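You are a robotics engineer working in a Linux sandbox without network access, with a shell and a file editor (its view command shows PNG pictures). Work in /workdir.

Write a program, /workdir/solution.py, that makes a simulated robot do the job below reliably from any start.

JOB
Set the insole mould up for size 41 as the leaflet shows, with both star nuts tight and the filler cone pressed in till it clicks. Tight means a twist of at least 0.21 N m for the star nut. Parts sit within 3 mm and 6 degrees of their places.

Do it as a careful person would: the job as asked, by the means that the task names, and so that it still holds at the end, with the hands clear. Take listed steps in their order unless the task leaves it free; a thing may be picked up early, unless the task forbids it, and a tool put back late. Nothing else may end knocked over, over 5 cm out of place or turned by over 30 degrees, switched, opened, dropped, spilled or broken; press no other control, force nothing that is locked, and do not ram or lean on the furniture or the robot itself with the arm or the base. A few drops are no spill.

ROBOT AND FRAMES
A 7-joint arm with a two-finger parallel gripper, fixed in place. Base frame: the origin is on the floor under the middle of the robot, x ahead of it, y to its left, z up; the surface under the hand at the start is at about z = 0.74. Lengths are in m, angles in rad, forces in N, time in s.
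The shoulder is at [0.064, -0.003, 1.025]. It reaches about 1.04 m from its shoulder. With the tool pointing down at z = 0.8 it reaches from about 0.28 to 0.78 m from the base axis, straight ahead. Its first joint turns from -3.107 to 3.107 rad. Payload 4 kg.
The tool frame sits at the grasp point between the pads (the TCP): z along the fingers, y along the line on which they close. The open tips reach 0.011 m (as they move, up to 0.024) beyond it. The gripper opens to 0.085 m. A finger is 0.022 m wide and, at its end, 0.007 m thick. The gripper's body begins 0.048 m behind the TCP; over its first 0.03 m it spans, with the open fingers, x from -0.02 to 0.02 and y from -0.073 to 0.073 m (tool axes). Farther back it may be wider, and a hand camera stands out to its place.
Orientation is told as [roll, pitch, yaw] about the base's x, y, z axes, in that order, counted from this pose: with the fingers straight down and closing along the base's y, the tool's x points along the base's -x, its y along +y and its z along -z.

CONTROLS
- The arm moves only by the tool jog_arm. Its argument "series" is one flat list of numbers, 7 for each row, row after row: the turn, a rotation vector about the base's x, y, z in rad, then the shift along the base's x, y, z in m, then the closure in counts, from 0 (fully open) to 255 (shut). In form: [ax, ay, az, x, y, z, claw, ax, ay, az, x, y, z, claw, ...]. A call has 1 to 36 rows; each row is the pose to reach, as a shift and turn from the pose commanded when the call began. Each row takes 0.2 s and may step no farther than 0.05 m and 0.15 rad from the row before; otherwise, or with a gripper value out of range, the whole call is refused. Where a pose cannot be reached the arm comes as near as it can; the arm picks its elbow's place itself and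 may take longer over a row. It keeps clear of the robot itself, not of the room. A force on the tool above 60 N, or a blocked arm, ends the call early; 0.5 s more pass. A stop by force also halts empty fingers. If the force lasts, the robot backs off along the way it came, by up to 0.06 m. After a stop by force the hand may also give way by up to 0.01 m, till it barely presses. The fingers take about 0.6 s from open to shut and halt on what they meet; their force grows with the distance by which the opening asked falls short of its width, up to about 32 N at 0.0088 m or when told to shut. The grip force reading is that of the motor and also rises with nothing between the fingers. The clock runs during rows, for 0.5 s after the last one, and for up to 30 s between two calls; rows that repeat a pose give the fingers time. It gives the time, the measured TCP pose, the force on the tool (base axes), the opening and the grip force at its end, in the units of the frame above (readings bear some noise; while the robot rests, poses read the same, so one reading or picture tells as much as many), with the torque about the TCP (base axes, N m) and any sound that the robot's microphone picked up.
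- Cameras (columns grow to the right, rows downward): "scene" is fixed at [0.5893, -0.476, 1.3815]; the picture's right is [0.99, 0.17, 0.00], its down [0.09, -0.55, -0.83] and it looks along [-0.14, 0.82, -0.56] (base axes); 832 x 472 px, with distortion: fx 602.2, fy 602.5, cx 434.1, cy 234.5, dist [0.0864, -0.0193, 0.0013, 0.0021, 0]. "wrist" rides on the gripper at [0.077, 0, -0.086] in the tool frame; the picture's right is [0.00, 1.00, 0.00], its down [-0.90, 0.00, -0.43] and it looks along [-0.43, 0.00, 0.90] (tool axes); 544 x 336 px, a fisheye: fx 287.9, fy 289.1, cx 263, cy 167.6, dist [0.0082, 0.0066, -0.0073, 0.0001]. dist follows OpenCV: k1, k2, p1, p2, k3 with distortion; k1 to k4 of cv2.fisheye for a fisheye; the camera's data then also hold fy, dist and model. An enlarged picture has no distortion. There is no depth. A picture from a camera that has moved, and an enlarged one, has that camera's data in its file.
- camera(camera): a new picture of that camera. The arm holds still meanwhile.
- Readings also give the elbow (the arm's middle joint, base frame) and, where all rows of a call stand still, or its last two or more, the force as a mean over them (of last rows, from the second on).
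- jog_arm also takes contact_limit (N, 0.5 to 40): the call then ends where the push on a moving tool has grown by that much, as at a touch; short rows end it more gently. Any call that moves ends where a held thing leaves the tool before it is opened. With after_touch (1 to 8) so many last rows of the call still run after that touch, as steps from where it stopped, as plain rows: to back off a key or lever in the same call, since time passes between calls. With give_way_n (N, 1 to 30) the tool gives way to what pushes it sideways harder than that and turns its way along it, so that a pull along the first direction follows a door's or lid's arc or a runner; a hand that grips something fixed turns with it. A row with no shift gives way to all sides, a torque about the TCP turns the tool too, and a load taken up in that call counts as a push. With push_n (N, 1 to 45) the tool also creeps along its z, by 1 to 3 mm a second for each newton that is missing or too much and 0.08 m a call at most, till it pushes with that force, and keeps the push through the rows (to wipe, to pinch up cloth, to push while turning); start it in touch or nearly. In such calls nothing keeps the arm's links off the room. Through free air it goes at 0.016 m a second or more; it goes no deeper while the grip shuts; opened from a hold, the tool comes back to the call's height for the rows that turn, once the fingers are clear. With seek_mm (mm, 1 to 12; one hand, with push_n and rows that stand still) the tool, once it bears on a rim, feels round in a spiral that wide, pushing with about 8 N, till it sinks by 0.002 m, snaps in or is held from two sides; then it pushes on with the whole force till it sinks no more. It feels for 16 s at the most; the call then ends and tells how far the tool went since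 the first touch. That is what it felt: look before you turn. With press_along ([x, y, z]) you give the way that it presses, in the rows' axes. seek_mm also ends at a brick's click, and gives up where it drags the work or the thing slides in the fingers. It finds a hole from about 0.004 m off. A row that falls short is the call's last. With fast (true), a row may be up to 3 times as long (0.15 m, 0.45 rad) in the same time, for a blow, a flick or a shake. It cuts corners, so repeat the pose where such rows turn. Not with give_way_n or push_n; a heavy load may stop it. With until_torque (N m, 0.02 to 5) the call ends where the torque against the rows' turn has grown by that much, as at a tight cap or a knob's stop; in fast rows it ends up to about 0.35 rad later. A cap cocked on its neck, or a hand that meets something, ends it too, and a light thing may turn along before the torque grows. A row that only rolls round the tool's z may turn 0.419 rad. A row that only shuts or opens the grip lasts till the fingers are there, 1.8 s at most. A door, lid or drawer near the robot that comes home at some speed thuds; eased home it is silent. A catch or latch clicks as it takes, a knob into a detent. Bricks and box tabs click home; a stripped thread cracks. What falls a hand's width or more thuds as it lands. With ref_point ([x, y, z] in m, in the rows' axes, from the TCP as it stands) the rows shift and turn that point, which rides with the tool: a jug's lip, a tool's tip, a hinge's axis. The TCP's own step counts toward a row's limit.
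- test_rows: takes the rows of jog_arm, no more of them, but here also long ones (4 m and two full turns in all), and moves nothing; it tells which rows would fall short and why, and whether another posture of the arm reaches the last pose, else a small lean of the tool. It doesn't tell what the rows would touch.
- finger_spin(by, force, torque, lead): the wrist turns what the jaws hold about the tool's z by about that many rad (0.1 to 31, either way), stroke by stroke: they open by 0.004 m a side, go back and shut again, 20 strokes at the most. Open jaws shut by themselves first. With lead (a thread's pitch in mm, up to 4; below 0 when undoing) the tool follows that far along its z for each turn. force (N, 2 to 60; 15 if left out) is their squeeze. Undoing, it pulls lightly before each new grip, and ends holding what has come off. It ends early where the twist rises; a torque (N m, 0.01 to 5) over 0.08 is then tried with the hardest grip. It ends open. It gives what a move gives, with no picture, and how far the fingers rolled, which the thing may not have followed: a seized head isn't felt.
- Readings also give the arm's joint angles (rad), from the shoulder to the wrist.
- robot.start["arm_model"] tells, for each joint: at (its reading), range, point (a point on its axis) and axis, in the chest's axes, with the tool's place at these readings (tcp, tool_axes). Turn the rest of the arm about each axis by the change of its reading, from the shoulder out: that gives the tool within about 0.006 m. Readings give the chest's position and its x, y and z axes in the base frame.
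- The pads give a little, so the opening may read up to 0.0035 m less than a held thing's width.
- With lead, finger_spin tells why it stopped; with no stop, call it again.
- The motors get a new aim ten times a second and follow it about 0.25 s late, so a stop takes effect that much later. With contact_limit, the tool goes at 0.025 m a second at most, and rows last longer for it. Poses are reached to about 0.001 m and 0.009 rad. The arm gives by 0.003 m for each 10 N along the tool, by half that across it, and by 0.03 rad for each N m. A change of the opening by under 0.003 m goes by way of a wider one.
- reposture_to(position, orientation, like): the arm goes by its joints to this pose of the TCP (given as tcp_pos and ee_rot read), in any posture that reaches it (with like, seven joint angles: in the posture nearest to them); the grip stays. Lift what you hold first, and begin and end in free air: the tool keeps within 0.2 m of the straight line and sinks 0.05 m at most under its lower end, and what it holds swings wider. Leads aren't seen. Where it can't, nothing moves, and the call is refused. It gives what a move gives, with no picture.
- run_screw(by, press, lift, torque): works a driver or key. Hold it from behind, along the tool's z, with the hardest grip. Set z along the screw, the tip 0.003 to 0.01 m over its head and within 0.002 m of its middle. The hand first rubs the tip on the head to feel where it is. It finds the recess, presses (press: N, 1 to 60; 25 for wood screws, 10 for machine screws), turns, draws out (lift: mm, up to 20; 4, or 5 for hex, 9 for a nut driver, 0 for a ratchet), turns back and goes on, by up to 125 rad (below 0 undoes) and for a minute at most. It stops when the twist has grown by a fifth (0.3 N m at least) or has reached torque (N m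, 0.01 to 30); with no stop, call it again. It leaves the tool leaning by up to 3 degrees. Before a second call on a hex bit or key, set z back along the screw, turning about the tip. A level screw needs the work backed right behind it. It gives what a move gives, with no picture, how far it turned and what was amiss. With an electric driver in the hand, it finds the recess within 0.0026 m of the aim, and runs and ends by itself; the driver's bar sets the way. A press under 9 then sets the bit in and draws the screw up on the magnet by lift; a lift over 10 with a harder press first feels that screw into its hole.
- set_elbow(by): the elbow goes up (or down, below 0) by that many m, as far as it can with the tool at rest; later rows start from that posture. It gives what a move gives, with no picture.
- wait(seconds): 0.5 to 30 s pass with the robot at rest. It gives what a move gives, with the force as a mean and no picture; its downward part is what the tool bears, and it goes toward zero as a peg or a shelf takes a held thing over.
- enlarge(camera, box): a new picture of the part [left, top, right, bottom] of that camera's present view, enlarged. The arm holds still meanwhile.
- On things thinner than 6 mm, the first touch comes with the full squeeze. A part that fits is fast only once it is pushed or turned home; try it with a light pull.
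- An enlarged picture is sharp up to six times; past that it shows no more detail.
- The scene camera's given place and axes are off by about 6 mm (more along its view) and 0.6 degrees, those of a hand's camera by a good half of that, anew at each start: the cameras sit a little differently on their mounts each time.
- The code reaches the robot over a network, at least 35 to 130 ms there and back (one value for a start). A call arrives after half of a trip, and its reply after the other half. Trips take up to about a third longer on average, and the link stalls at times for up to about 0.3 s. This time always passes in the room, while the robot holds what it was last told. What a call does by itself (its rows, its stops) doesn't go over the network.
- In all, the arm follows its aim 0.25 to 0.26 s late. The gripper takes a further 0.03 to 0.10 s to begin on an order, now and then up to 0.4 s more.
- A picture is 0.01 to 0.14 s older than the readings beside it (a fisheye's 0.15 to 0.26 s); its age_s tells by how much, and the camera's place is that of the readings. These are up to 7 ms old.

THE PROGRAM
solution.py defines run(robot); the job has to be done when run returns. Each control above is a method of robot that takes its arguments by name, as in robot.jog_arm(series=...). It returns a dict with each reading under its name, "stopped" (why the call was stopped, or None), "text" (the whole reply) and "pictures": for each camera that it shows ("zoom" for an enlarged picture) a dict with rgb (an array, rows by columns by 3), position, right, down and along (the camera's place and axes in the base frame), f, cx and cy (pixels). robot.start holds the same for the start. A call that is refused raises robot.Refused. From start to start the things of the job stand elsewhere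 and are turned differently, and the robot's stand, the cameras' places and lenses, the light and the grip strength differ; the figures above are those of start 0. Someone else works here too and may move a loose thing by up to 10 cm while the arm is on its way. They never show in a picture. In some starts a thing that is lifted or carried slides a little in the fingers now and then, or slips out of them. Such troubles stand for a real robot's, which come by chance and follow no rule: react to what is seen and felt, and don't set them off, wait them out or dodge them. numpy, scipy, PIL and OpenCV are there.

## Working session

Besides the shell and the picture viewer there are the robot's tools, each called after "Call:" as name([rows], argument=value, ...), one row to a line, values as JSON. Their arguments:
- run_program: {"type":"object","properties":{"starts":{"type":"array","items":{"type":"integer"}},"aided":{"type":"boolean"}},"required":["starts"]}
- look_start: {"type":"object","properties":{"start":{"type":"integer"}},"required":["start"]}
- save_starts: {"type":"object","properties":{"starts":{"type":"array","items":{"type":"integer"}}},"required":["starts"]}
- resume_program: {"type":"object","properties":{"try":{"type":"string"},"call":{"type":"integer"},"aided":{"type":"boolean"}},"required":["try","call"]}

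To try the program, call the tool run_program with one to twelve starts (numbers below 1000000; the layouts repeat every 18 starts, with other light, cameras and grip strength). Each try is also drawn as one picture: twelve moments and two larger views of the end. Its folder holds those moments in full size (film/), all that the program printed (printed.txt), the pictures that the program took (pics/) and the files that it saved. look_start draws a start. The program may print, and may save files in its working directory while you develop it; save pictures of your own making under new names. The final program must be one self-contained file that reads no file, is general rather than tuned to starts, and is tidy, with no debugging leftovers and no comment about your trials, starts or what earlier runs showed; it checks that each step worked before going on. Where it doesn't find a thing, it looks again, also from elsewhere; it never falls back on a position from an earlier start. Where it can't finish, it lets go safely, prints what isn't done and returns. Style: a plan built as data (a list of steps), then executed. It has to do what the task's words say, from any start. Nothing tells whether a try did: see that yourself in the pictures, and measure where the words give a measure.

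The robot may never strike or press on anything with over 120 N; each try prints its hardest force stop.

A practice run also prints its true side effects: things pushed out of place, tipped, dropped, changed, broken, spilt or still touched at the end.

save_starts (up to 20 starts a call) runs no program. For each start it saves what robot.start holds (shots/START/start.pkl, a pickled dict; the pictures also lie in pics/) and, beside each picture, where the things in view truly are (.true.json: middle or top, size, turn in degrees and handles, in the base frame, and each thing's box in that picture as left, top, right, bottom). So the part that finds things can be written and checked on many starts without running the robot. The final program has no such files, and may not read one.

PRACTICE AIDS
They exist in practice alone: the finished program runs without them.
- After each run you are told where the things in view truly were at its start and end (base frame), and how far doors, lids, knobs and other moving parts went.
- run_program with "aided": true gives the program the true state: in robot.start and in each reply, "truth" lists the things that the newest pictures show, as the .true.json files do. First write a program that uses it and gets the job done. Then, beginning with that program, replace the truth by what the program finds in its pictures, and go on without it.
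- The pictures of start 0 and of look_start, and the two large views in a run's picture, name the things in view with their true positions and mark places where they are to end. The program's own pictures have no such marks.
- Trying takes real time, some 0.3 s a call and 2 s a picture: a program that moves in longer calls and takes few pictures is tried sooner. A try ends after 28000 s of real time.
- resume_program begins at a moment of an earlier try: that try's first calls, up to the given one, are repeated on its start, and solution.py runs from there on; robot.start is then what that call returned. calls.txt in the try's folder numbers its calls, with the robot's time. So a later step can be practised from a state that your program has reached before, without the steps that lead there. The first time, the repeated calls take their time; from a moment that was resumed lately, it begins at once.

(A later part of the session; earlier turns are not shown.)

```bash
cd /workdir; cat src/20_things.py; cat src/90_plan.py
```

```text
# ---------------------------------------------------------------- shapes

CREASE, BORDER, DARK_INSIDE, LIGHT_INSIDE = range(4)


class Solid:
    """A plan outline swept along z. In mm: its corners, and pairs of z and the outline's growth there."""

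    def __init__(self, corners, profile):
        self.corners, self.profile = np.array(corners, float) * MM, np.array(profile, float) * MM
        widest = self.profile[:, 1].max()
        self.step = max(2 * MM, length(np.ptp(self.corners, axis=0)) / 40)
        rim, normals = outline(self.corners, widest, self.step)
        self.rings = np.array([at_height(rim + (grow - widest) * normals, z) for z, grow in self.profile])
        self.outward = at_height(normals, 0)
        slopes = np.diff(self.profile, axis=0)
        self.sides = np.array([unit(at_height(normals * rise, -flare)) for rise, flare in slopes])

    def between(self, low, high, span):
        count = max(1, round(span / self.step))
        return [low + (high - low) * (k + 0.5) / count for k in range(count)]

    @cached_property
    def skin(self):
        bands = [self.between(low, high, length(high[0] - low[0])) for low, high in zip(self.rings, self.rings[1:])]
        return np.vstack([*self.rings, *itertools.chain(*bands)])

    def distance(self, points):
        if len(self.corners) == 1:
            plan = np.hypot(*(points[:, :2] - self.corners[0]).T)
        else:
            plan = -depth_inside(points[:, :2], self.corners)
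        z = points[:, 2]
        side = plan - np.interp(z, *self.profile.T)
        cap = np.maximum(self.profile[0, 0] - z, z - self.profile[-1, 0])
        return np.hypot(np.maximum(side, 0), np.maximum(cap, 0)) + np.minimum(np.maximum(side, cap), 0)

    def edges(self, eye):
        """The edges that face the eye, in runs of points, tangents, outward directions and a role."""
        caps = np.tile(Z, (len(self.outward), 1))
        faces = np.array([-caps, *self.sides, caps])
        seen = (faces * (eye - self.rings[[0, *range(len(self.rings))]])).sum(2) > 0
        along = np.cross(Z, self.outward)
        for k, ring in enumerate(self.rings):
            border = seen[k] != seen[k + 1]
            yield ring[border], along[border], (faces[k] + faces[k + 1])[border], BORDER
            if k in (0, len(self.rings) - 1):
                crease = seen[k] & seen[k + 1]
                yield ring[crease], along[crease], self.outward[crease], CREASE
        for low, high, side, facing in zip(self.rings, self.rings[1:], self.sides, seen[1:]):
            for k in np.flatnonzero(facing != np.roll(facing, -1)):
                pair = [k, (k + 1) % len(facing)]
                k = pair[np.abs((side[pair] * unit(eye - low[pair])).sum(1)).argmin()]
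                points = np.array(self.between(low[k], high[k], length(cross(high[k] - low[k], unit(eye - low[k])))))
                yield points, np.tile(high[k] - low[k], (len(points), 1)), np.tile(side[k], (len(points), 1)), BORDER


def prism(shape, low, high, bevel=0.0):
    corners, radius = shape
    walls = [(low + bevel, radius), (high - bevel, radius)]
    return Solid(corners, [(low, radius - bevel), *walls, (high, radius - bevel)] if bevel else walls)


def core(shape):
    return prism(shape, -7, 7, bevel=0.35)


class Mark:
    """A flat outline seen from above, in mm. With half, only its near (1) or far (-1) half shows."""

    def __init__(self, shape, z, role=CREASE, half=0):
        corners, radius = np.array(shape[0], float) * MM, shape[1] * MM
        points, normals = outline(corners, radius, max(2 * MM, length(np.ptp(corners, axis=0)) / 40))
        self.points, self.outward = at_height(points, z * MM), at_height(normals, 0)
        self.role, self.half = role, half

    def edges(self, eye):
        sight = unit(eye - self.points)
        shown = (sight[:, 2] > 0.3) & (self.half * (sight * self.outward).sum(1) >= -0.03)
        yield self.points[shown], np.cross(Z, self.outward[shown]), self.outward[shown], self.role


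@dataclass(eq=False)
class Kind:
    """What one sort of thing is like; the fields from colour on are for loose parts."""
    name: str
    solids: list
    marks: list = field(default_factory=list)
    hollow: Solid = None
    holes: list = field(default_factory=list)  # round or square ones in its top, each a shape and its floor (mm)
    outlined: int = 1  # how many of the solids show their edges, besides the marks
    colour: object = None
    rests: tuple = ()  # ways to lie: what points down, and after how many degrees it looks alike
    grips: tuple = ()  # lines along which the fingers may close on the first solid
    period: int = 15  # degrees after which it fits its seat again
    two_sided: bool = False
    steady: float = 0  # how far it may lean when let go and still come to stand
    sign: tuple = None  # what shows its way round: a tone, spots that are low in it, their size and depth

    @cached_property
    def skin(self):
        return np.vstack([solid.skin for solid in self.solids])

    @cached_property
    def radius(self):
        return np.linalg.norm(self.skin, axis=1).max()

    @cached_property
    def symmetries(self):
        """The turns that leave the part as good as it was."""
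        flips = [np.eye(3), turn(Y * np.pi)][:1 + self.two_sided]
        return [pose(rotation=turn(Z * yaw * DEG) @ flip) for yaw in range(0, 360, self.period) for flip in flips]

    def trued(self, frame):
        """The same pose, with a round part turned about its axis so that its y is level."""
        return frame @ flat_pose(0, 0, 0, heading(-frame[2]) * (self.period < 60))

    def height(self, rotation):
        """How far the origin is above the lowest point."""
        return -(self.skin @ rotation[2, :3]).min()

    def distance(self, points):
        distance = np.min([solid.distance(points) for solid in self.solids], axis=0)
        return np.maximum(distance, -self.hollow.distance(points)) if self.hollow else distance

    def edges(self, frame, eye):
        """Points on the visible edges, unit steps across them as the eye sees it, and their roles."""
        local = carry(inverse(frame), eye)
        runs = [run if solid is self.solids[0] else (*run[:3], CREASE)
                for solid in self.solids[:self.outlined] for run in solid.edges(local)]
        runs += [run for mark in self.marks for run in mark.edges(local)]
        points, along, outward = (np.vstack([run[k] for run in runs]) for k in range(3))
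        roles = np.concatenate([np.full(len(run[0]), run[3]) for run in runs])
        sight = unit(local - points)
        across = unit(np.cross(along, sight))
        across *= np.sign((across * outward).sum(1, keepdims=True) + 1e-9)
        rays = points[:, None] + sight[:, None] * np.array([4, 9, 15, 22, 30, 40])[:, None] * MM
        shown = np.ones(len(points), bool)
        for solid in self.solids[:self.outlined]:
            shown &= solid.distance(rays.reshape(-1, 3)).reshape(rays.shape[:2]).min(1) > -0.8 * MM
        return carry(frame, points[shown]), across[shown] @ frame[:3, :3].T, roles[shown]


@dataclass(eq=False)
class Thing:
    kind: Kind
    frame: np.ndarray
    seen: bool = False  # whether a close look found it there and the hand has not been at it since
    seat: np.ndarray = None  # its pose in the mould's frame, once it is in place
    misses: tuple = ()  # how the tool was turned at each attempt that failed to take it

    @property
    def position(self):
        return self.frame[:3, 3]

    @property
    def skin(self):
        return carry(self.frame, self.kind.skin)

    def distance(self, points):
        return self.kind.distance(carry(inverse(self.frame), points))


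# ---------------------------------------------------------------- colours

REDNESS, BLUENESS, BRIGHTNESS = range(3)


def vivid(hue, spread, least):
    """A test for a colour: hue and spread in degrees, and the least saturation."""
    def likeness(tones):
        along = tones[..., REDNESS] * np.cos(hue * DEG) + tones[..., BLUENESS] * np.sin(hue * DEG)
        aside = np.abs(tones[..., BLUENESS] * np.cos(hue * DEG) - tones[..., REDNESS] * np.sin(hue * DEG))
        off_hue = np.arctan2(aside, along)
        return ramp(along, 0.7 * least, 1.2 * least) * ramp(off_hue, 1.3 * spread * DEG, 0.7 * spread * DEG)
    return likeness


def neutral(darkest, lightest):
    """A test for grey between two brightnesses, counted from the bench's."""
    def likeness(tones):
        return (ramp(np.hypot(tones[..., REDNESS], tones[..., BLUENESS]), 0.17, 0.08)
                * ramp(tones[..., BRIGHTNESS], darkest - 0.1, darkest + 0.1)
                * ramp(tones[..., BRIGHTNESS], lightest + 0.1, lightest - 0.1))
    return likeness


BENCH_CAST = (-0.205, -0.16)
BENCH_GREEN = vivid(-142, 30, 0.13)
WOOD = vivid(-60, 16, 0.2)
PALE = neutral(0.1, 9)
DARK_GREY = neutral(-9, -0.02)
BLACK = neutral(-9, -0.22)
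STEEL = neutral(-9, 9)


def not_green(tones):
    return ramp(tones[..., REDNESS], -0.15, -0.07)


# ---------------------------------------------------------------- the mould and its parts (mm)

POCKET_FLOOR, CAVITY_FLOOR, MOULD_TOP, PLATE_TOP, STUD_TOP = 14, 19, 29, 39, 54
BOARD_HOLE_DEPTH = 13
STUDS = [(0, -57), (0, 57)]
PIN_HOLES = [(-132, -50), (132, -50)]
FILLER_HOLE = (82, -3)
HEEL_AT, ARCH_AT, PLUG_AT, BALL_AT, TOE_AT = (-96, 0), (-40, -3.6), (14, -3), (59, 1), (104, 7)
ARCH_CORNERS = np.array([(-18, -7.35), (18, -7.35), (10.9, 7.35), (-10.9, 7.35)])
CAVITY = [(-131, 0), (-127, -13), (-120, -22), (-108, -29), (-88, -32), (-25, -37), (30, -43.5), (60, -43.5),
          (85, -38), (105, -28), (120, -15), (131, 10), (119, 33), (103, 41), (85, 45), (56, 46), (12, 32),
          (-26, 27), (-88, 32), (-108, 29), (-121, 21)]
POCKETS = [circle(14.5, *HEEL_AT), (ARCH_CORNERS + ARCH_AT, 3.65), rectangle(27, 19, 2.5, *PLUG_AT),
           rectangle(21, 37, 9, *BALL_AT), circle(9, *TOE_AT)]
PLATE_HOLES = ([circle(5.1, *spot) for spot in STUDS] + [circle(5.5, *spot) for spot in PIN_HOLES]
               + [circle(6.1, *FILLER_HOLE)])
STAR = [(14.6 + 1.7 * np.cos(6 * angle)) * level(angle)[:2] for angle in np.arange(0, 360, 7.5) * DEG]
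ROUND = tuple(level(angle * DEG) for angle in range(0, 180, 15))

MOULD = Kind("mould", [prism(rectangle(310, 144, 8), 0, MOULD_TOP)]
             + [prism(circle(4, *spot), MOULD_TOP, STUD_TOP) for spot in STUDS],
             marks=[Mark(rectangle(310, 144, 8), MOULD_TOP - 0.5)]
             + [Mark(shape, CAVITY_FLOOR, DARK_INSIDE) for shape in POCKETS]
             + [Mark(circle(5.6, *spot), MOULD_TOP, DARK_INSIDE) for spot in PIN_HOLES],
             hollow=Solid(CAVITY, [(CAVITY_FLOOR, -3), (CAVITY_FLOOR + 3, -1), (200, -1)]),
             holes=[(shape, POCKET_FLOOR) for shape in POCKETS + [circle(5.6, *spot) for spot in PIN_HOLES]],
             outlined=0)
PARTS_BOARD = Kind("parts board", [prism(rectangle(190, 290, 8), 0, 18)],
                   holes=[(circle(5.6, x, y), 18 - BOARD_HOLE_DEPTH) for x in (-50, 50) for y in (-100, 100)])
LID_BOARD = Kind("lid board", [prism(rectangle(240, 310, 8), 0, 9)]
                 + [prism(rectangle(90, 12, 1, -42, y), 9, 23) for y in (-112, 112)],
                 marks=[Mark(rectangle(90, 12, 1, -42, y), 23) for y in (-112, 112)])
LEAFLET = Kind("leaflet", [prism(rectangle(420, 300, 1), -4, 0)])
LEAFLET_STANCE = pose((0, 0, 0), turn(X * 62 * DEG)) @ pose((0, 150 * MM, 0))
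FIXTURES = (LEAFLET, MOULD, PARTS_BOARD, LID_BOARD)

HEEL = Kind("heel core", [core(circle(14))], colour=vivid(-5, 20, 0.5),
            rests=((-Z, 0), (X, 180)), grips=(*ROUND, Z), two_sided=True, steady=40 * DEG)
ARCH = Kind("arch core", [core((ARCH_CORNERS, 3.15))], colour=vivid(140, 22, 0.35),
            rests=((-Z, 360), (-Y, 180), (Y, 180)), grips=(X, Y, Z, level(25.8 * DEG), level(-25.8 * DEG)),
            period=360, two_sided=True, steady=40 * DEG)
PLUG = Kind("size plug 41", [core(rectangle(26, 18, 2))], colour=vivid(-82, 14, 0.3),
            rests=((-Z, 180), (Y, 180), (X, 180)), grips=(X, Y, Z), period=360, steady=30 * DEG,
            sign=(BRIGHTNESS, [(-2.4, 0, 7), (-7.5, -2.5, 7), (8, -5.3, 7), (5.2, 0, 7)], 2.4, 0.5))
SPARE_PLUG = Kind("size plug 43", PLUG.solids, rests=((-Z, 180),), period=180)
BALL = Kind("ball core", [core(rectangle(20, 36, 8.5))], colour=vivid(-150, 18, 0.55),
            rests=((-Z, 180), (X, 180)), grips=(X, Y, Z), period=180, two_sided=True, steady=35 * DEG)
TOE = Kind("toe core", [core(circle(8.5))], colour=vivid(54, 22, 0.45),
           rests=((-Z, 0), (X, 180)), grips=(*ROUND, Z), two_sided=True, steady=30 * DEG)
PIN = Kind("guide pin", [Solid([(0, 0)], [(-22.5, 3.5), (-20, 5), (20, 5), (22.5, 3.5)])],
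           rests=((-Z, 0), (X, 180)), grips=ROUND, two_sided=True)
PLATE = Kind("clear plate", [prism(rectangle(60, 15.8, 3), -10, 18.5), prism(rectangle(290, 136, 7), -20, -10)],
             marks=[Mark(shape, z, LIGHT_INSIDE, half) for shape in PLATE_HOLES for z, half in ((-10, 1), (-20, -1))]
             + [Mark(rectangle(290, 136, 7), -10)], holes=[(PLATE_HOLES[-1], -20)],
             colour=BLACK, rests=((-Z, 180),), grips=(X, Y), period=360,
             sign=(BLUENESS, [(*spot, -14) for spot in (*PIN_HOLES, FILLER_HOLE)], 10, 0.08))
NUT = Kind("star nut", [prism((STAR, 0), -2.3, 9.5, bevel=0.2), prism(circle(8), -9.5, -2.3)],
           marks=[Mark(circle(4.8), 9.5, DARK_INSIDE)], outlined=2, colour=DARK_GREY,
           rests=((-Z, 60), (Z, 60), (Y, 360), (turn(X * 53 * DEG) @ -Z, 360)),
           grips=tuple(level(angle * DEG) for angle in (30, 90, 150)), period=60, steady=20 * DEG)
CONE = Kind("filler cone",
            [Solid([(0, 0)], [(-24.5, 5.9), (-15.6, 5.9), (-15.5, 11), (-1.5, 11), (14.5, 19.9), (24.5, 19.9)])],
            marks=[Mark(circle(17.9), 24.5)], colour=vivid(-52, 16, 0.62),
            rests=((-Z, 0), (Z, 0), (turn(Y * 15 * DEG) @ X, 360)), grips=ROUND)
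DRAB = (PLATE, NUT, PIN, SPARE_PLUG)
BOARD_PLACES = ((PIN, (-50, 100)), (PIN, (50, 100)), (SPARE_PLUG, (0, -105)))


# ---------------------------------------------------------------- the plan

ATTEMPTS = 6
CORES = [Seat(kind, spot, POCKET_FLOOR + 7, CAVITY_FLOOR - POCKET_FLOOR)
         for kind, spot in ((ARCH, ARCH_AT), (HEEL, HEEL_AT), (PLUG, PLUG_AT), (TOE, TOE_AT), (BALL, BALL_AT))]
PINS = [Seat(PIN, spot, 36.5, 15) for spot in PIN_HOLES]
NUTS = [Seat(NUT, spot, PLATE_TOP + 16.8, 7.7) for spot in STUDS]
LID = Seat(PLATE, (0, 0), MOULD_TOP + 20, 30)
FILLER = Seat(CONE, FILLER_HOLE, PLATE_TOP + 15.5, 9, base=PLATE)

PLAN = [
    ("find the mould and its parts", Worker.survey),
    ("put in the arch core", Worker.place, CORES[0]),
    ("put in the heel core", Worker.place, CORES[1]),
    ("put in the size 41 plug", Worker.place, CORES[2]),
    ("put in the toe core", Worker.place, CORES[3]),
    ("put in the ball core", Worker.place, CORES[4]),
    ("put in the first guide pin", Worker.place, PINS[0]),
    ("put in the second guide pin", Worker.place, PINS[1]),
    ("check the cores and pins", Worker.check, *CORES, *PINS),
    ("lay the clear plate on", Worker.place, LID),
    ("set the first star nut on its stud", Worker.place, NUTS[0]),
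    ("tighten the first star nut", Worker.tighten, NUTS[0]),
    ("set the second star nut on its stud", Worker.place, NUTS[1]),
    ("tighten the second star nut", Worker.tighten, NUTS[1]),
    ("set the filler cone in the plate", Worker.place, FILLER),
    ("press the filler cone till it clicks", Worker.click, FILLER),
]


def carry_out(worker, action, arguments):
    """Do one step, with new attempts after setbacks; tells whether it got done."""
    for _ in range(ATTEMPTS):
        try:
            action(worker, *arguments)
            return True
        except worker.setbacks as setback:
            print(f"setback: {setback}")
            worker.free_hand()
    return False


def run(robot):
    worker = Worker(robot)
    for number, (_, action, *arguments) in enumerate(PLAN):
        if not carry_out(worker, action, arguments):
            print("not done:", "; ".join(step[0] for step in PLAN[number:]))
            break
    else:
        print("done: the mould is set up for size 41")
    worker.withdraw()
```

```bash
cd /workdir; cat src/85_worker.py
```

```text
# ---------------------------------------------------------------- handling the parts

TIGHT = 0.3  # N m, with a margin over the 0.21 that is asked for
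THREAD_PITCH = 1.25  # mm
HOME = 2.5 * MM  # a part that comes this near to the depth of its seat is in
EASY_GRIP = 1.5  # a dearer grip than this is a reason to put the part down and take it anew
FIRM = np.array([3 * MM, 0.3 * MM, 0, 0, 0, 1 * DEG])  # play in the fingers, in the tool's axes
SLIDING = np.array([4 * MM, 0.3 * MM, 4 * MM, 0.5 * DEG, 8 * DEG, 1 * DEG])
SLIGHT = np.array([1.5 * MM, 1.5 * MM, 0, 0, 0, 0])


@dataclass
class Seat:
    """A part's place in the mould, in mm."""
    kind: Kind
    spot: tuple
    height: float  # of the part's middle when it is home
    depth: float  # how far it goes in from where it first meets the rim
    base: Kind = MOULD  # what it goes into

    @property
    def home(self):
        return pose(np.array([*self.spot, self.height]) * MM)


class Worker:
    """The steps of the job."""

    def __init__(self, robot):
        self.robot, self.arm, self.reach = robot, Arm(robot), Reach(robot.start)
        self.bench, self.camera = Bench(self.reach.shoulder), HandCamera(robot, self.arm)
        self.pilot = Pilot(self.arm, self.reach, self.bench, self.camera)
        self.finder = Finder(self.pilot)
        self.setbacks = (Setback, robot.Refused, ValueError)  # the last comes from views with too little in them
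        self.origin = None  # where the held part was taken from
        self.vacated = []  # seats whose cores were set aside to make room

    def survey(self):
        self.finder.survey()

    def seated_part(self, seat):
        return next((part for part in self.bench.seated if part.kind is seat.kind
                     and length((part.seat - seat.home)[:2, 3]) < 10 * MM), None)

    def loose_part(self, seat):
        """A part for the seat that is not yet in place, found afresh if need be."""
        if not any(part.kind is seat.kind for part in self.bench.loose):
            self.bench.things.append(Thing(seat.kind, pose(BENCH_MIDDLE + BENCH_Z * Z)))
        place = carry(self.bench.mould.frame, seat.home[:3, 3])
        part = min((part for part in self.bench.loose if part.kind is seat.kind),
                   key=lambda part: length(part.position - place))
        if not part.seen:
            self.finder.track_down(part)
        return part

    def is_home(self, part, seat):
        """Whether a part that was just looked at from all round is in its seat."""
        if length(carry(self.bench.mould.frame, seat.home[:3, 3]) - part.position) > 8 * MM:
            return False
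        self.finder.refind_mould()
        miss = inverse(self.bench.mould.frame @ seat.home) @ part.frame
        lean = angle_between(miss[:3, 2] * (np.sign(miss[2, 2]) if part.kind.two_sided else 1), Z)
        swing = min(length(rotvec(miss @ turned)) for turned in part.kind.symmetries) * (part.kind.period >= 180)
        return length(miss[:2, 3]) < 2.5 * MM and abs(miss[2, 3]) < 1.8 * MM and max(lean, swing) < 5 * DEG

    def choose_move(self, part, seat, may_stage):
        """A move into the mould if there is a good one, else one to a better place or None; also tells which."""
        kind, planner = part.kind, Planner(self.bench.relief(part), self.reach, self.arm.aim)
        homes = [(0, self.bench.mould.frame @ seat.home @ turned) for turned in kind.symmetries]

        def way_home(thing):
            return planner.move(thing, grips(thing), homes, seat.depth * MM + HOVER)

        direct = way_home(part)
        if direct and (direct.cost < EASY_GRIP or not kind.steady or not may_stage):
            return direct, True
        spot = self.bench.free_spot(part)
        goals = stagings(part, spot, -level(self.reach.azimuth(spot)))
        if not kind.steady:
            goals = [(cost, goal) for cost, goal in goals if way_home(Thing(kind, goal))] or goals
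        staged = planner.move(part, grips(part), goals)
        if direct:
            onward = staged and way_home(Thing(kind, staged.goal))
            if not onward or max(staged.cost, onward.cost) > direct.cost - 0.4:
                return direct, True
        if not staged and len(part.misses) < 3:
            outward = level(self.reach.azimuth(part.position))
            staged = planner.move(part, rough_grips(part, outward), shunts(part, spot))
        return staged, False

    def make_room(self, part):
        """Set aside the nearest small part that hems this one in."""
        part.seen, part.misses = False, ()
        gaps = {other: other.distance(part.skin).min() for other in self.bench.all(*COLOURED)
                if other is not part and other.position[2] < BENCH_Z + MOULD_TOP * MM}
        for other in sorted((other for other in gaps if gaps[other] < 20 * MM), key=gaps.get):
            planner = Planner(self.bench.relief(other), self.reach, self.arm.aim)
            move = planner.move(other, grips(other), shunts(other, self.bench.free_spot(other)))
            if move and self.pick(other, move):
                self.vacated += [seat for seat in CORES if self.seated_part(seat) is other]
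                other.seat = None
                self.put_down(move.goal)
                return
        raise Setback(f"there is no way to grip the {part.kind.name}")

    def pick(self, part, move):
        """Take the part; tells whether all went as planned, so that it is now in the fingers."""
        arm, pilot, planned = self.arm, self.pilot, part.frame
        arm.open_to(move.opening)
        part.seen, part.misses = False, (*part.misses, (planned @ inverse(move.grip))[:3, :3])
        pilot.travel(self.reach.drawn_in(backed(planned @ inverse(move.grip))))
        if not self.finder.confirm(part):
            return False
        if length(part.position - planned[:3, 3]) > 3 * MM or turn_between(part.frame, planned) > 6 * DEG:
            part.seen, part.misses = True, part.misses[:-1]
            return False
        tool = part.frame @ inverse(move.grip)
        pilot.feel_to(backed(tool, 15 * MM), rest=0)
        pilot.feel_to(tool)
        arm.settle(tool)
        move.grip = shifted(move.grip, (carry(inverse(arm.tool), part.position) - move.grip[:3, 3]) * (1, 0, 1))
        arm.grip(SHUT)
        if abs(arm.width - move.width + MM) > 3.5 * MM:
            self.let_go()
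            return False
        pilot.held, pilot.move, self.origin, part.misses = part, move, part.frame, ()
        pilot.expect(arm.shift(15 * MM * Z, 5 * MM), f"the {part.kind.name} does not come away")
        return True

    def measure_grip(self, view):
        """See how the part sits in the fingers. It is taken to have slid only if the picture says so plainly."""
        part, move, tool = self.pilot.held, self.pilot.move, self.arm.tool
        frame, support = fit(part.kind, part.frame, [view], FIRM, np.r_[4 * MM, FINE], tool[:3, :3])
        if support < 0.7 or length(frame[:3, 3] - part.position) > 1.5 * MM:
            pads = tool @ pose((tip_reach(move.width) - 5 * MM) * Z)
            starts = [pads @ pose(slide * MM * Z, turn(pitch * DEG * Y)) @ inverse(pads) @ part.frame
                      for slide in (0, 5, 10) for pitch in (0, -12, 12, -25, 25)]
            slid, better = max((fit(part.kind, start, [view], SLIDING, COARSE, tool[:3, :3]) for start in starts),
                               key=lambda result: result[1] - 10 * length(result[0][:3, 3] - frame[:3, 3]))
            if better > support + (0.2 if length(frame[:3, 3] - part.position) < 1.5 * MM else 0):
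                frame, support = slid, better
        if support > 0.35:
            part.frame, move.grip = frame, inverse(tool) @ frame

    def over(self, goal, depth):
        """The tool's pose with the part just over where it will first touch on its way down to the goal."""
        return shifted(goal, (depth + HOVER) * Z) @ inverse(self.pilot.move.grip)

    def hover(self, goal, depth, base=None):
        """Line the part up over the goal; gives the goal as the base shows it from close by."""
        part, move = self.pilot.held, self.pilot.move
        self.pilot.travel(self.over(goal, depth))
        view = self.finder.close_up(part)
        self.measure_grip(view)
        if base:
            frame, _ = self.finder.fit_base(base, [view], SLIGHT, np.array([2, 1.5, 1, 1]) * MM)
            spot = carry(frame @ inverse(self.bench.mould.frame), goal[:3, 3])
            goal = pose((*spot[:2], goal[2, 3]), goal[:3, :3])
            tool = goal @ inverse(move.grip)
            if self.reach.slack(tool) < -0.05 or not self.bench.relief(part).clears(tool, move.width, -1.5 * MM):
                raise Setback(f"the {part.kind.name} has slid too far in the fingers")
        foot = carry(move.grip @ inverse(goal), goal[:3, 3] - part.kind.height(goal) * Z)
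        self.arm.settle(self.over(goal, depth), foot)
        self.pilot.check_hold()
        return goal

    def lower(self, goal, force):
        """Go down gently until the part bears; gives how far it is then above the goal."""
        part = self.pilot.held
        self.arm.shift(min(goal[2, 3] - 3 * MM - part.position[2], -MM) * Z, 1.2 * MM, contact_limit=force)
        self.pilot.check_hold()
        return part.position[2] - goal[2, 3]

    def press(self, goal, depth):
        """Lower the part in stages, harder only once it is past the rim; gives how far it is then above the goal."""
        height = np.inf
        for force in (3, 3, 5, 8, 10):
            before, height = height, self.lower(goal, force)
            if height < 0.7 * MM or (before - height < 0.3 * MM and not 1.5 * MM < height < depth - 1.2 * MM):
                break
        return height

    def feel_for_way_in(self):
        self.arm.rows([[0] * 6 + [SHUT]] * 3, push_n=8, seek_mm=4, press_along=[0, 0, -1])
        self.arm.aim = self.arm.tool
        self.pilot.check_hold()

    def insert(self, seat):
        """Put the held part into its seat. If it catches on the rim, aim anew and then feel for the way in."""
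        part, move, depth = self.pilot.held, self.pilot.move, seat.depth * MM
        home = inverse(self.bench.mould.frame) @ move.goal
        for attempt in range(3):
            self.pilot.travel(self.over(self.bench.mould.frame @ home, depth), descend=False)
            if not self.finder.mould_is_in_place():
                self.finder.refind_mould()
            goal = self.hover(self.bench.mould.frame @ home, depth, self.bench.all(seat.base)[0])
            height = self.press(goal, depth)
            if height > HOME and attempt:
                self.feel_for_way_in()
                height = self.press(goal, depth)
            if height < HOME:
                return pose((*part.position[:2], goal[2, 3]), goal[:3, :3])
            if 0.7 * MM < height - depth < 6 * MM:
                move.grip = inverse(self.arm.tool) @ shifted(part.frame, (depth - height) * Z)
        raise Setback(f"the {part.kind.name} does not go in")

    def let_go(self):
        """Open a little and draw the fingers back."""
        self.pilot.held = None
        self.arm.open_to(min(self.arm.width + GAP_TO_LEAVE + MM, FULL_OPENING))
        self.arm.follow(line(self.arm.aim, backed(self.arm.aim, 15 * MM), 5 * MM)
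                        + [self.reach.drawn_in(backed(self.arm.aim))], rest=2)

    def put_down(self, goal):
        depth = BOARD_HOLE_DEPTH * MM * (self.pilot.held.kind is PIN and abs(goal[2, 2]) > 0.9)
        self.hover(goal, depth)
        if not depth:
            self.lower(shifted(goal, -5 * MM * Z), 2)
        elif self.press(goal, depth) > HOME:
            self.feel_for_way_in()
        self.let_go()

    def place(self, seat):
        """Bring a part to its seat, by way of the bench if it lies badly, and see that it sits there."""
        for attempt in range(8):
            part = self.loose_part(seat)
            if self.is_home(part, seat):
                break
            move, direct = self.choose_move(part, seat, attempt < 3)
            if not move:
                self.make_room(part)
            if not move or not self.pick(part, move):
                continue
            if not direct:
                self.put_down(move.goal)
                while self.vacated:
                    self.place(self.vacated.pop())
                continue
            part.frame = self.insert(seat)
            self.let_go()
            if self.finder.sits(part, self.finder.close_up(part)):
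                break
        else:
            raise Setback(f"the {seat.kind.name} does not come to sit in its place")
        part.seat = inverse(self.bench.mould.frame) @ part.frame

    def check(self, *seats):
        """Look the mould over, and put back whatever has left its seat."""
        for seat in sorted(seats, key=lambda seat: seat.spot):
            part = self.seated_part(seat)
            views = self.finder.look_at(part.kind, part.position, 8 * MM) if part else []
            if part and not any(self.finder.sits(part, view) for view in views):
                part.seat, part.seen = None, False
            if self.seated_part(seat) is None:
                self.place(seat)

    def straddle(self, point, opening, swing=0.0):
        """Bring the finger tips down round a point, with the hand upright and free to swing either way."""
        relief, reach = self.bench.relief(), self.reach
        place = reach.azimuth(point), reach.radius(point), point[2] + tip_reach(opening)
        rolls = [roll for roll in np.arange(60, 301, 15) * DEG
                 if all(relief.clears(reach.join(*place[:2], place[2] + 20 * MM, roll + way * swing, 0, 0), opening)
                        for way in (-1, 0, 1))]
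        if not rolls:
            raise Setback("there is no room for the hand")
        tool = reach.join(*place, min(rolls, key=lambda roll: abs(roll - reach.split(self.arm.aim)[3])), 0, 0)
        self.arm.open_to(opening)
        self.pilot.travel(tool)
        self.arm.settle(tool)

    def tighten(self, seat):
        """Spin a nut down its stud until it is tight on the plate."""
        if self.seated_part(seat) is None:
            self.place(seat)
        arm, nut = self.arm, self.seated_part(seat)
        self.straddle(nut.position - 2 * MM * Z, 44 * MM, 60 * DEG)
        start = arm.position[2]
        arm.grip(SHUT)
        if arm.width < 12 * MM:
            nut.seat, nut.seen = None, False
            raise Setback("the star nut has left its stud")
        if not 25 * MM < arm.width < 34 * MM:
            raise Setback("the fingers did not close well on the star nut")
        arm.shift(-1.5 * MM * Z, 0.5 * MM, contact_limit=2)
        for _ in range(6):
            stopped = arm.note(self.robot.finger_spin(by=25, lead=THREAD_PITCH, torque=TIGHT))["stopped"]
            if stopped:
                break
        arm.aim, arm.claw = arm.tool, counts(arm.width)
        height = max(nut.position[2] + arm.position[2] - start, BENCH_Z + (PLATE_TOP + 9.5) * MM)
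        self.let_go()
        nut.frame = pose((*nut.position[:2], BENCH_Z + (PLATE_TOP + 9.5) * MM))
        view = self.finder.close_up(nut)
        turned = search_shape(NUT, view, [nut.frame @ flat_pose(0, 0, 0, yaw * DEG) for yaw in range(0, 60, 6)], MM)[0]
        nut.frame = pose(nut.position, turned[:3, :3])
        is_down = self.finder.sits(nut, view)
        nut.frame[2, 3] = nut.frame[2, 3] if is_down else height
        nut.seat = inverse(self.bench.mould.frame) @ nut.frame
        if not is_down or "torque asked" not in (stopped or ""):
            raise Setback("the star nut is not tight on the plate")

    def click(self, seat):
        """Press on the cone's rim with the finger tips, unless it has been heard to snap in and has stayed so."""
        for force in (6, 10, 15):
            if self.arm.latch == "snap":
                return
            self.straddle(self.seated_part(seat).position + 30 * MM * Z, 30 * MM)
            self.arm.shift(-12 * MM * Z, 1.2 * MM, contact_limit=force)
            self.arm.shift(20 * MM * Z, 5 * MM, rest=2)
        if self.arm.latch != "snap":
            raise Setback("the filler cone does not click")

    def free_hand(self):
        """After a setback: put back what is held, or else set it down where it is, and draw the fingers back."""
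        if self.pilot.held:
            try:
                self.put_down(self.origin)
            except self.setbacks:
                if self.pilot.held:
                    self.arm.shift(-0.3 * Z, 3 * MM, contact_limit=3)
        if self.arm.claw == SHUT:
            self.let_go()

    def withdraw(self):
        self.arm.straight(self.reach.drawn_in(shifted(self.arm.aim, max(0.93 - self.arm.position[2], 0.01) * Z)))
```

```bash
cd /workdir; python /tmp/m.py; ls runs | tail -25; ls runs/036_start131 | head -30; cat dev/r1.py; cat dev/wrap.py; cat dev/build.sh
```

```text
113 worst 3.1 mm (cone) turn 0 deg
124 worst 1.2 mm (toe) turn 0 deg
125 worst 1.0 mm (plate) turn 0 deg
126 worst 1.4 mm (plate) turn 1 deg
127 worst 1.8 mm (cone) turn 1 deg
128 worst 1.4 mm (plate) turn 1 deg
129 worst 0.9 mm (plug) turn 0 deg
130 worst 1.0 mm (plate) turn 1 deg
131 worst 2.8 mm (cone) turn 0 deg
132 worst 1.4 mm (plate) turn 1 deg
133 worst 1.4 mm (plate) turn 0 deg
134 worst 2.0 mm (plate) turn 0 deg
135 worst 2.3 mm (cone) turn 0 deg
136 worst 1.1 mm (toe) turn 1 deg
137 worst 1.2 mm (ball) turn 1 deg
138 worst 1.2 mm (heel) turn 0 deg
139 worst 1.4 mm (plate) turn 1 deg
140 worst 1.4 mm (cone) turn 0 deg
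141 worst 1.8 mm (cone) turn 1 deg
032_start118
032_start119
032_start120
032_start121
032_start122
032_start123
035_start113
035_start124
035_start125
035_start126
035_start127
035_start128
035_start129
036_start130
036_start131
036_start132
036_start133
036_start134
036_start135
036_start136
036_start137
036_start138
036_start139
036_start140
036_start141
calls.txt
film
film.png
pics
printed.txt
solution.py
exec(open('/workdir/dev/lib.py').read())
class Run:
    """Rebuild the views of a run from its saved pictures."""
    def __init__(s,d):
        s.d=d; s.n=int(d.split('start')[1]); S=s.S=pickle.load(open(f'/workdir/shots/{s.n}/start.pkl','rb'))
        tool=pose(S['tcp_pos'],Rotation.from_euler('xyz',S['ee_rot']).as_matrix()@HAND_DOWN)
        s.offset=inverse(tool)@camera_frame(S['pictures']['wrist']); s.m=Mount(); s.reach=Reach(S)
        s.files=[f for f in sorted(glob.glob(d+'/pics/*.png')) if '000_' not in f]
        s.meta=[json.load(open(f[:-3]+'json')) for f in s.files]
        s.tools=[camera_frame(m)@inverse(s.offset) for m in s.meta]
        s.V=[s.view(k) for k in range(5)]; s.m.balance(s.V)
        s.leaf=find_fixture(LEAFLET,s.V,[]); s.mould=find_fixture(MOULD,s.V,[s.leaf])
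        k=5
        while k<11 and 'zoom' in s.files[k]: k+=1
        s.mould.frame,_=fit(MOULD,s.mould.frame,[s.view(j) for j in range(5,k)],RESTING,np.r_[12*MM,8*MM,COARSE,MM],calibrate=True)
    def view(s,k,opening=FULL_OPENING):
        return View({**s.meta[k],'rgb':np.ascontiguousarray(cv2.imread(s.files[k])[...,::-1])},s.m,s.tools[k],opening)
    def index(s,name): return next(k for k,f in enumerate(s.files) if name in f.split('/')[-1])
    def seated(s,*seats): return [Thing(t.kind,s.mould.frame@t.home,True,t.home) for t in seats]
    def after_plate(s):
        out=[]
        for k,T in enumerate(s.tools):
            p=carry(inverse(s.mould.frame),T[:3,3])
            if 'wrist' in s.files[k] and length(p[:2])<.03 and .09<p[2]<.12: out.append((k,p))
        return [(k,p) for k,p in out if s.n==113 and '297' in s.files[k]]+out[-1:]
if __name__=='__main__':
  import multiprocessing as mp
  def job(d):
    r=Run(d); o=d[-12:]
    for k,p in r.after_plate():
        v=r.view(k,22*MM); H=r.mould.frame@LID.home; hid=[t for t in r.seated(*CORES,*PINS) if length(t.position-v.eye)<length(H[:3,3]-v.eye)]
        G,s=fit(PLATE,H,[v],RESTING,FINE,floor=BENCH_Z+CAVITY_FLOOR*MM,hiding=hid)
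        o+=f" | {r.files[k][-13:-10]} z{p[2]*1e3:.0f} s{s:.2f} d{carry(inverse(H),G[:3,3])[:2]*1e3} a{turn_between(G,H)/DEG:.1f}"
    return o
  cv2.setNumThreads(1)
  with mp.Pool(2) as P:
    for o in P.imap(job,sorted(glob.glob('/workdir/runs/03[012]_start*'))): print(o,flush=True)


# ================= dev wrapper
import pickle,time,traceback,copy
np.set_printoptions(precision=1,suppress=True,linewidth=200)
class Dev:
    calls=[]; out=None; depth=0; clock=0; truth={}; shots=0; draw=True; inject=False; drops={}; rng=None
def log(*a):
    if Dev.out is None: Dev.out=open('trace.txt','w')
    print('%4.0f #%d'%(Dev.clock,len(Dev.calls)),' '*Dev.depth+' '.join(str(x) for x in a),file=Dev.out,flush=True)
def brief(x):
    if isinstance(x,Kind): return x.name
    if isinstance(x,Thing): return x.kind.name+brief(x.frame)
    if isinstance(x,Seat): return x.kind.name
    if isinstance(x,Move): return f'Move(c{x.cost:.2f} w{x.width*1e3:.0f} lean>{angle_between((x.goal@inverse(x.grip))[:3,2],-Z)/DEG:.0f} goal{brief(x.goal)})'
    if isinstance(x,np.ndarray) and x.shape==(4,4): return '(%.1f %.1f %.1f y%.1f t%.1f)'%(*x[:3,3]*1e3,heading(x[:,0])/DEG,angle_between(x[:3,2],Z)/DEG)
    if isinstance(x,np.ndarray): return str(x*1e3)
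    if isinstance(x,(float,np.floating)): return '%.4f'%x
    if isinstance(x,(tuple,list)): return '['+' '.join(brief(y) for y in x[:4])+']'
    if isinstance(x,Match): return 'q%.2f'%x.quality
    if x is None or isinstance(x,(bool,np.bool_,int,str)): return str(x)
    return '.'
def traced(cls,name):
    f=getattr(cls,name)
    def g(self,*a,**k):
        log(name,*[brief(x) for x in a]); Dev.depth+=1
        try: r=f(self,*a,**k)
        finally: Dev.depth-=1
        if r is not None: log(' ->',name,brief(r))
        return r
    setattr(cls,name,g)
for c,ns in ((Worker,'place check tighten click is_home choose_move pick hover press lower feel_for_way_in insert let_go put_down free_hand straddle make_room'),(Finder,'survey examine locate confirm mould_is_in_place refind_mould sits')):
    for n in ns.split():
        if hasattr(c,n): traced(c,n)
_fit=fit; _rec=recognise
def overlay(kind,frame,v,floor,tag):
    if not Dev.draw: return
    im=v.rgb.copy(); P,A,R=kind.edges(frame,v.eye)
    for p,r,q in zip(v.project(P),R,P):
        if q[2]>floor: cv2.circle(im,(int(round(p[0])),int(round(p[1]))),1,[(0,255,255),(255,255,0),(255,0,255),(255,0,255)][r],-1)
    cv2.putText(im,f'{len(Dev.calls)} {tag}',(4,22),0,.7,(255,255,255),2); Dev.shots+=1
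    cv2.imwrite('o%03d_%d.jpg'%(len(Dev.calls),Dev.shots),im[...,::-1])
def near_truth(kind,frame):
    w={'size plug 41':'gold','size plug 43':'grey','clear plate':'plate','mould':'insole','leaflet':'leaflet'}.get(kind.name,kind.name)
    c=[t for t in Dev.truth.values() if w in t['name']]
    if not c: return ''
    t=min(c,key=lambda t:length(frame[:3,3]-t['centre'])); return 'err%s y%.0f t%s'%((frame[:3,3]-t['centre'])*1e3,t['yaw'],t['tilt'])
def fit(kind,frame,views,play,reaches,axes=np.eye(3),**k):
    G,s=_fit(kind,frame,views,play,reaches,axes,**k)
    import sys; who=sys._getframe(1).f_code.co_name
    if who=='fit_base': who=sys._getframe(2).f_code.co_name
    if who not in('match','find_fixture','<genexpr>'):
        log('fit',who,kind.name,'s%.2f'%s,'d',(G[:3,3]-frame[:3,3])@axes*1e3,rotvec(G@inverse(frame))@axes/DEG,near_truth(kind,G))
        if k.get('calibrate'): m=views[0].mount.offsets; log('mount',m[:3]*1e3,m[3:]/DEG,brief(G))
        if kind not in FIXTURES or kind is MOULD: overlay(kind,G,views[-1],k.get('floor',0),f'{who} {s:.2f}')
    return G,s
def pack(v):
    return dict(jpg=cv2.imencode('.jpg',v.rgb[...,::-1],[1,96,cv2.IMWRITE_JPEG_SAMPLING_FACTOR,cv2.IMWRITE_JPEG_SAMPLING_FACTOR_444])[1],stated=v.stated,tool=v.tool,opening=v.opening,focal=v.focal,centre=v.centre,model=v.model,dist=v.dist,size=v.size)
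def recognise(part,views,place,half,*a):
    kind=part.kind; M=_rec(part,views,place,half,*a); log('recognise',kind.name,len(views),'q%.2f'%M.quality,brief(M.frame),near_truth(kind,M.frame)); overlay(kind,M.frame,views[-1],0,f'rec {M.quality:.2f}')
    if Dev.draw: pickle.dump(dict(kind=kind.name,former=part.frame,views=[pack(v) for v in views],mount=(views[0].mount.offsets,views[0].mount.grey),place=place,half=half,truth=list(Dev.truth.values()),shoulder=Dev.worker.reach.shoulder,start={k:Dev.worker.robot.start[k] for k in('arm_model','chest position')},
        things=[(t.kind.name,t.frame,t.seen,t.seat) for t in Dev.worker.bench.things if t is not part],found=(M.quality,M.frame)),open('case%04d.pkl'%len(Dev.calls),'wb'))
    return M
_wi=Worker.__init__
def wi(s,r): Dev.worker=s; _wi(s,r)
Worker.__init__=wi
_ff=find_fixture
def find_fixture(kind,*a):
    t=_ff(kind,*a); log('fixture',kind.name,t and brief(t.frame),t and near_truth(kind,t.frame)); return t
_mg=Worker.measure_grip
def measure_grip(s,view):
    g=s.pilot.move.grip; _mg(s,view); h=s.pilot.move.grip; log('GRIP',(h-g)[:3,3]*1e3,rotvec(h@inverse(g))/DEG,near_truth(s.pilot.held.kind,s.pilot.held.frame))
Worker.measure_grip=measure_grip
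class Rec:
    def __init__(s,robot): s.r=robot; s.start=robot.start; s.Refused=robot.Refused
    def __getattr__(s,name):
        def call(**k):
            if name=='jog_arm' and Dev.inject and len(k['series'])>7*7:
                Dev.inject=False; n=len(k['series'])//7; c=int(Dev.rng.integers(4,n+1)); ser=list(k['series'][:7*c]); ser[-1]=ser[-8]=60.0
                call(series=ser); r=call(series=[0.0]*6+[255.0]); r['stopped']='injected drop'; log('INJECTED DROP',c,n); return r
            r=getattr(s.r,name)(**k); Dev.calls.append((name,k,r)); Dev.clock=r.get('clock',Dev.clock)
            if r.get('truth'): Dev.truth={(t['name'],i):t for i,t in enumerate(r['truth'])}
            extra=[l for l in r['text'].split('\n') if re.search('heard|reach|felt|went|rolled',l)]
            if r.get('stopped') or extra or 'push_n' in k: log('*',name,{a:b for a,b in k.items() if a!='series'},str(r.get('stopped'))[:90],'|'.join(extra)[:200],np.array(r['tcp_pos'])*1e3,'F',r['contact_force'],'w%.1f'%(r['width']*1e3))
            return r
        return call
_settle=Arm.settle
def settle(s,target,point=(0,0,0)):
    n=len(Dev.calls); _settle(s,target,point); log('settle',len(Dev.calls)-n,(carry(s.tool,point)-carry(target,point))*1e3,rotvec(s.tool@inverse(target))*1e3,'w%.1f'%(s.width*1e3))
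Arm.settle=settle
_travel=Pilot.travel
def travel(s,target,descend=True):
    if s.held and Dev.drops.get(s.held.kind.name,0)>Dev.rng.random() and not getattr(Dev,'staging',0) and length(target[:2,3]-s.arm.position[:2])>.08:
        Dev.inject=True; Dev.drops[s.held.kind.name]-=1
    try: _travel(s,target,descend)
    finally: Dev.inject=False
Pilot.travel=travel
_print=print
def print(*a,**k):
    _print(*a,**k)
    if 'file' not in k: log('PRINT',*a)
_run=run
PLAN=[(a,getattr(Worker,b.__name__),*c) for a,b,*c in PLAN]
MODEL={'point': [[0.06, 0.0, -0.1284], [0.0638, -0.0038, 0.0], [0.1134, 0.038, 0.2002], [0.1538, 0.0886, 0.4005], [0.2793, 0.2326, 0.3169], [0.3453, 0.3037, 0.2743], [0.3452, 0.3038, 0.1069]],'tcp': [0.3452, 0.3038, -0.0352]}
def run(robot):
    if 'wrist' not in robot.start['pictures'] or 'arm_model' not in robot.start:
        r=robot.jog_arm(series=[0,0,0,0,0,.04,0.]*5); p=robot.camera(camera='wrist'); _print(list(p))
        robot.start={'arm_model':MODEL,**robot.start,**r,'pictures':p['pictures']}
    Dev.rng=np.random.default_rng(int(np.asarray(robot.start['pictures']['wrist']['rgb']).sum()))
    try: _run(Rec(robot))
    except Exception: _print(traceback.format_exc()[-900:],file=Dev.out,flush=True); _print(traceback.format_exc()[-500:])
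    finally:
        _print('t=%.0f calls=%d'%(Dev.clock,len(Dev.calls)))
_so=Finder.sort_out
def sort_out(s,views):
    _so(s,views)
    if getattr(Dev,'seed',0):
        for part,p in zip(s.bench.all(Dev.seed[0]),Dev.seed[1:]): part.frame=pose(p)
Finder.sort_out=sort_out
_co=carry_out
def carry_out(w,action,args):
    ok=_co(w,action,args)
    if not ok and Dev.drops: log('PRINT step FAILED'); _print('step failed',action.__name__,brief(args[0]) if args else ''); Dev.failed=getattr(Dev,'failed',0)+1; return Dev.failed<3
    return ok

cd /workdir; cat src/*.py > solution.py; [ "$1" = clean ] || cat dev/wrap.py >> solution.py; [ -z "$2" ] || echo "$2" >> solution.py; python3 -c "import solution" && rm -rf __pycache__
```

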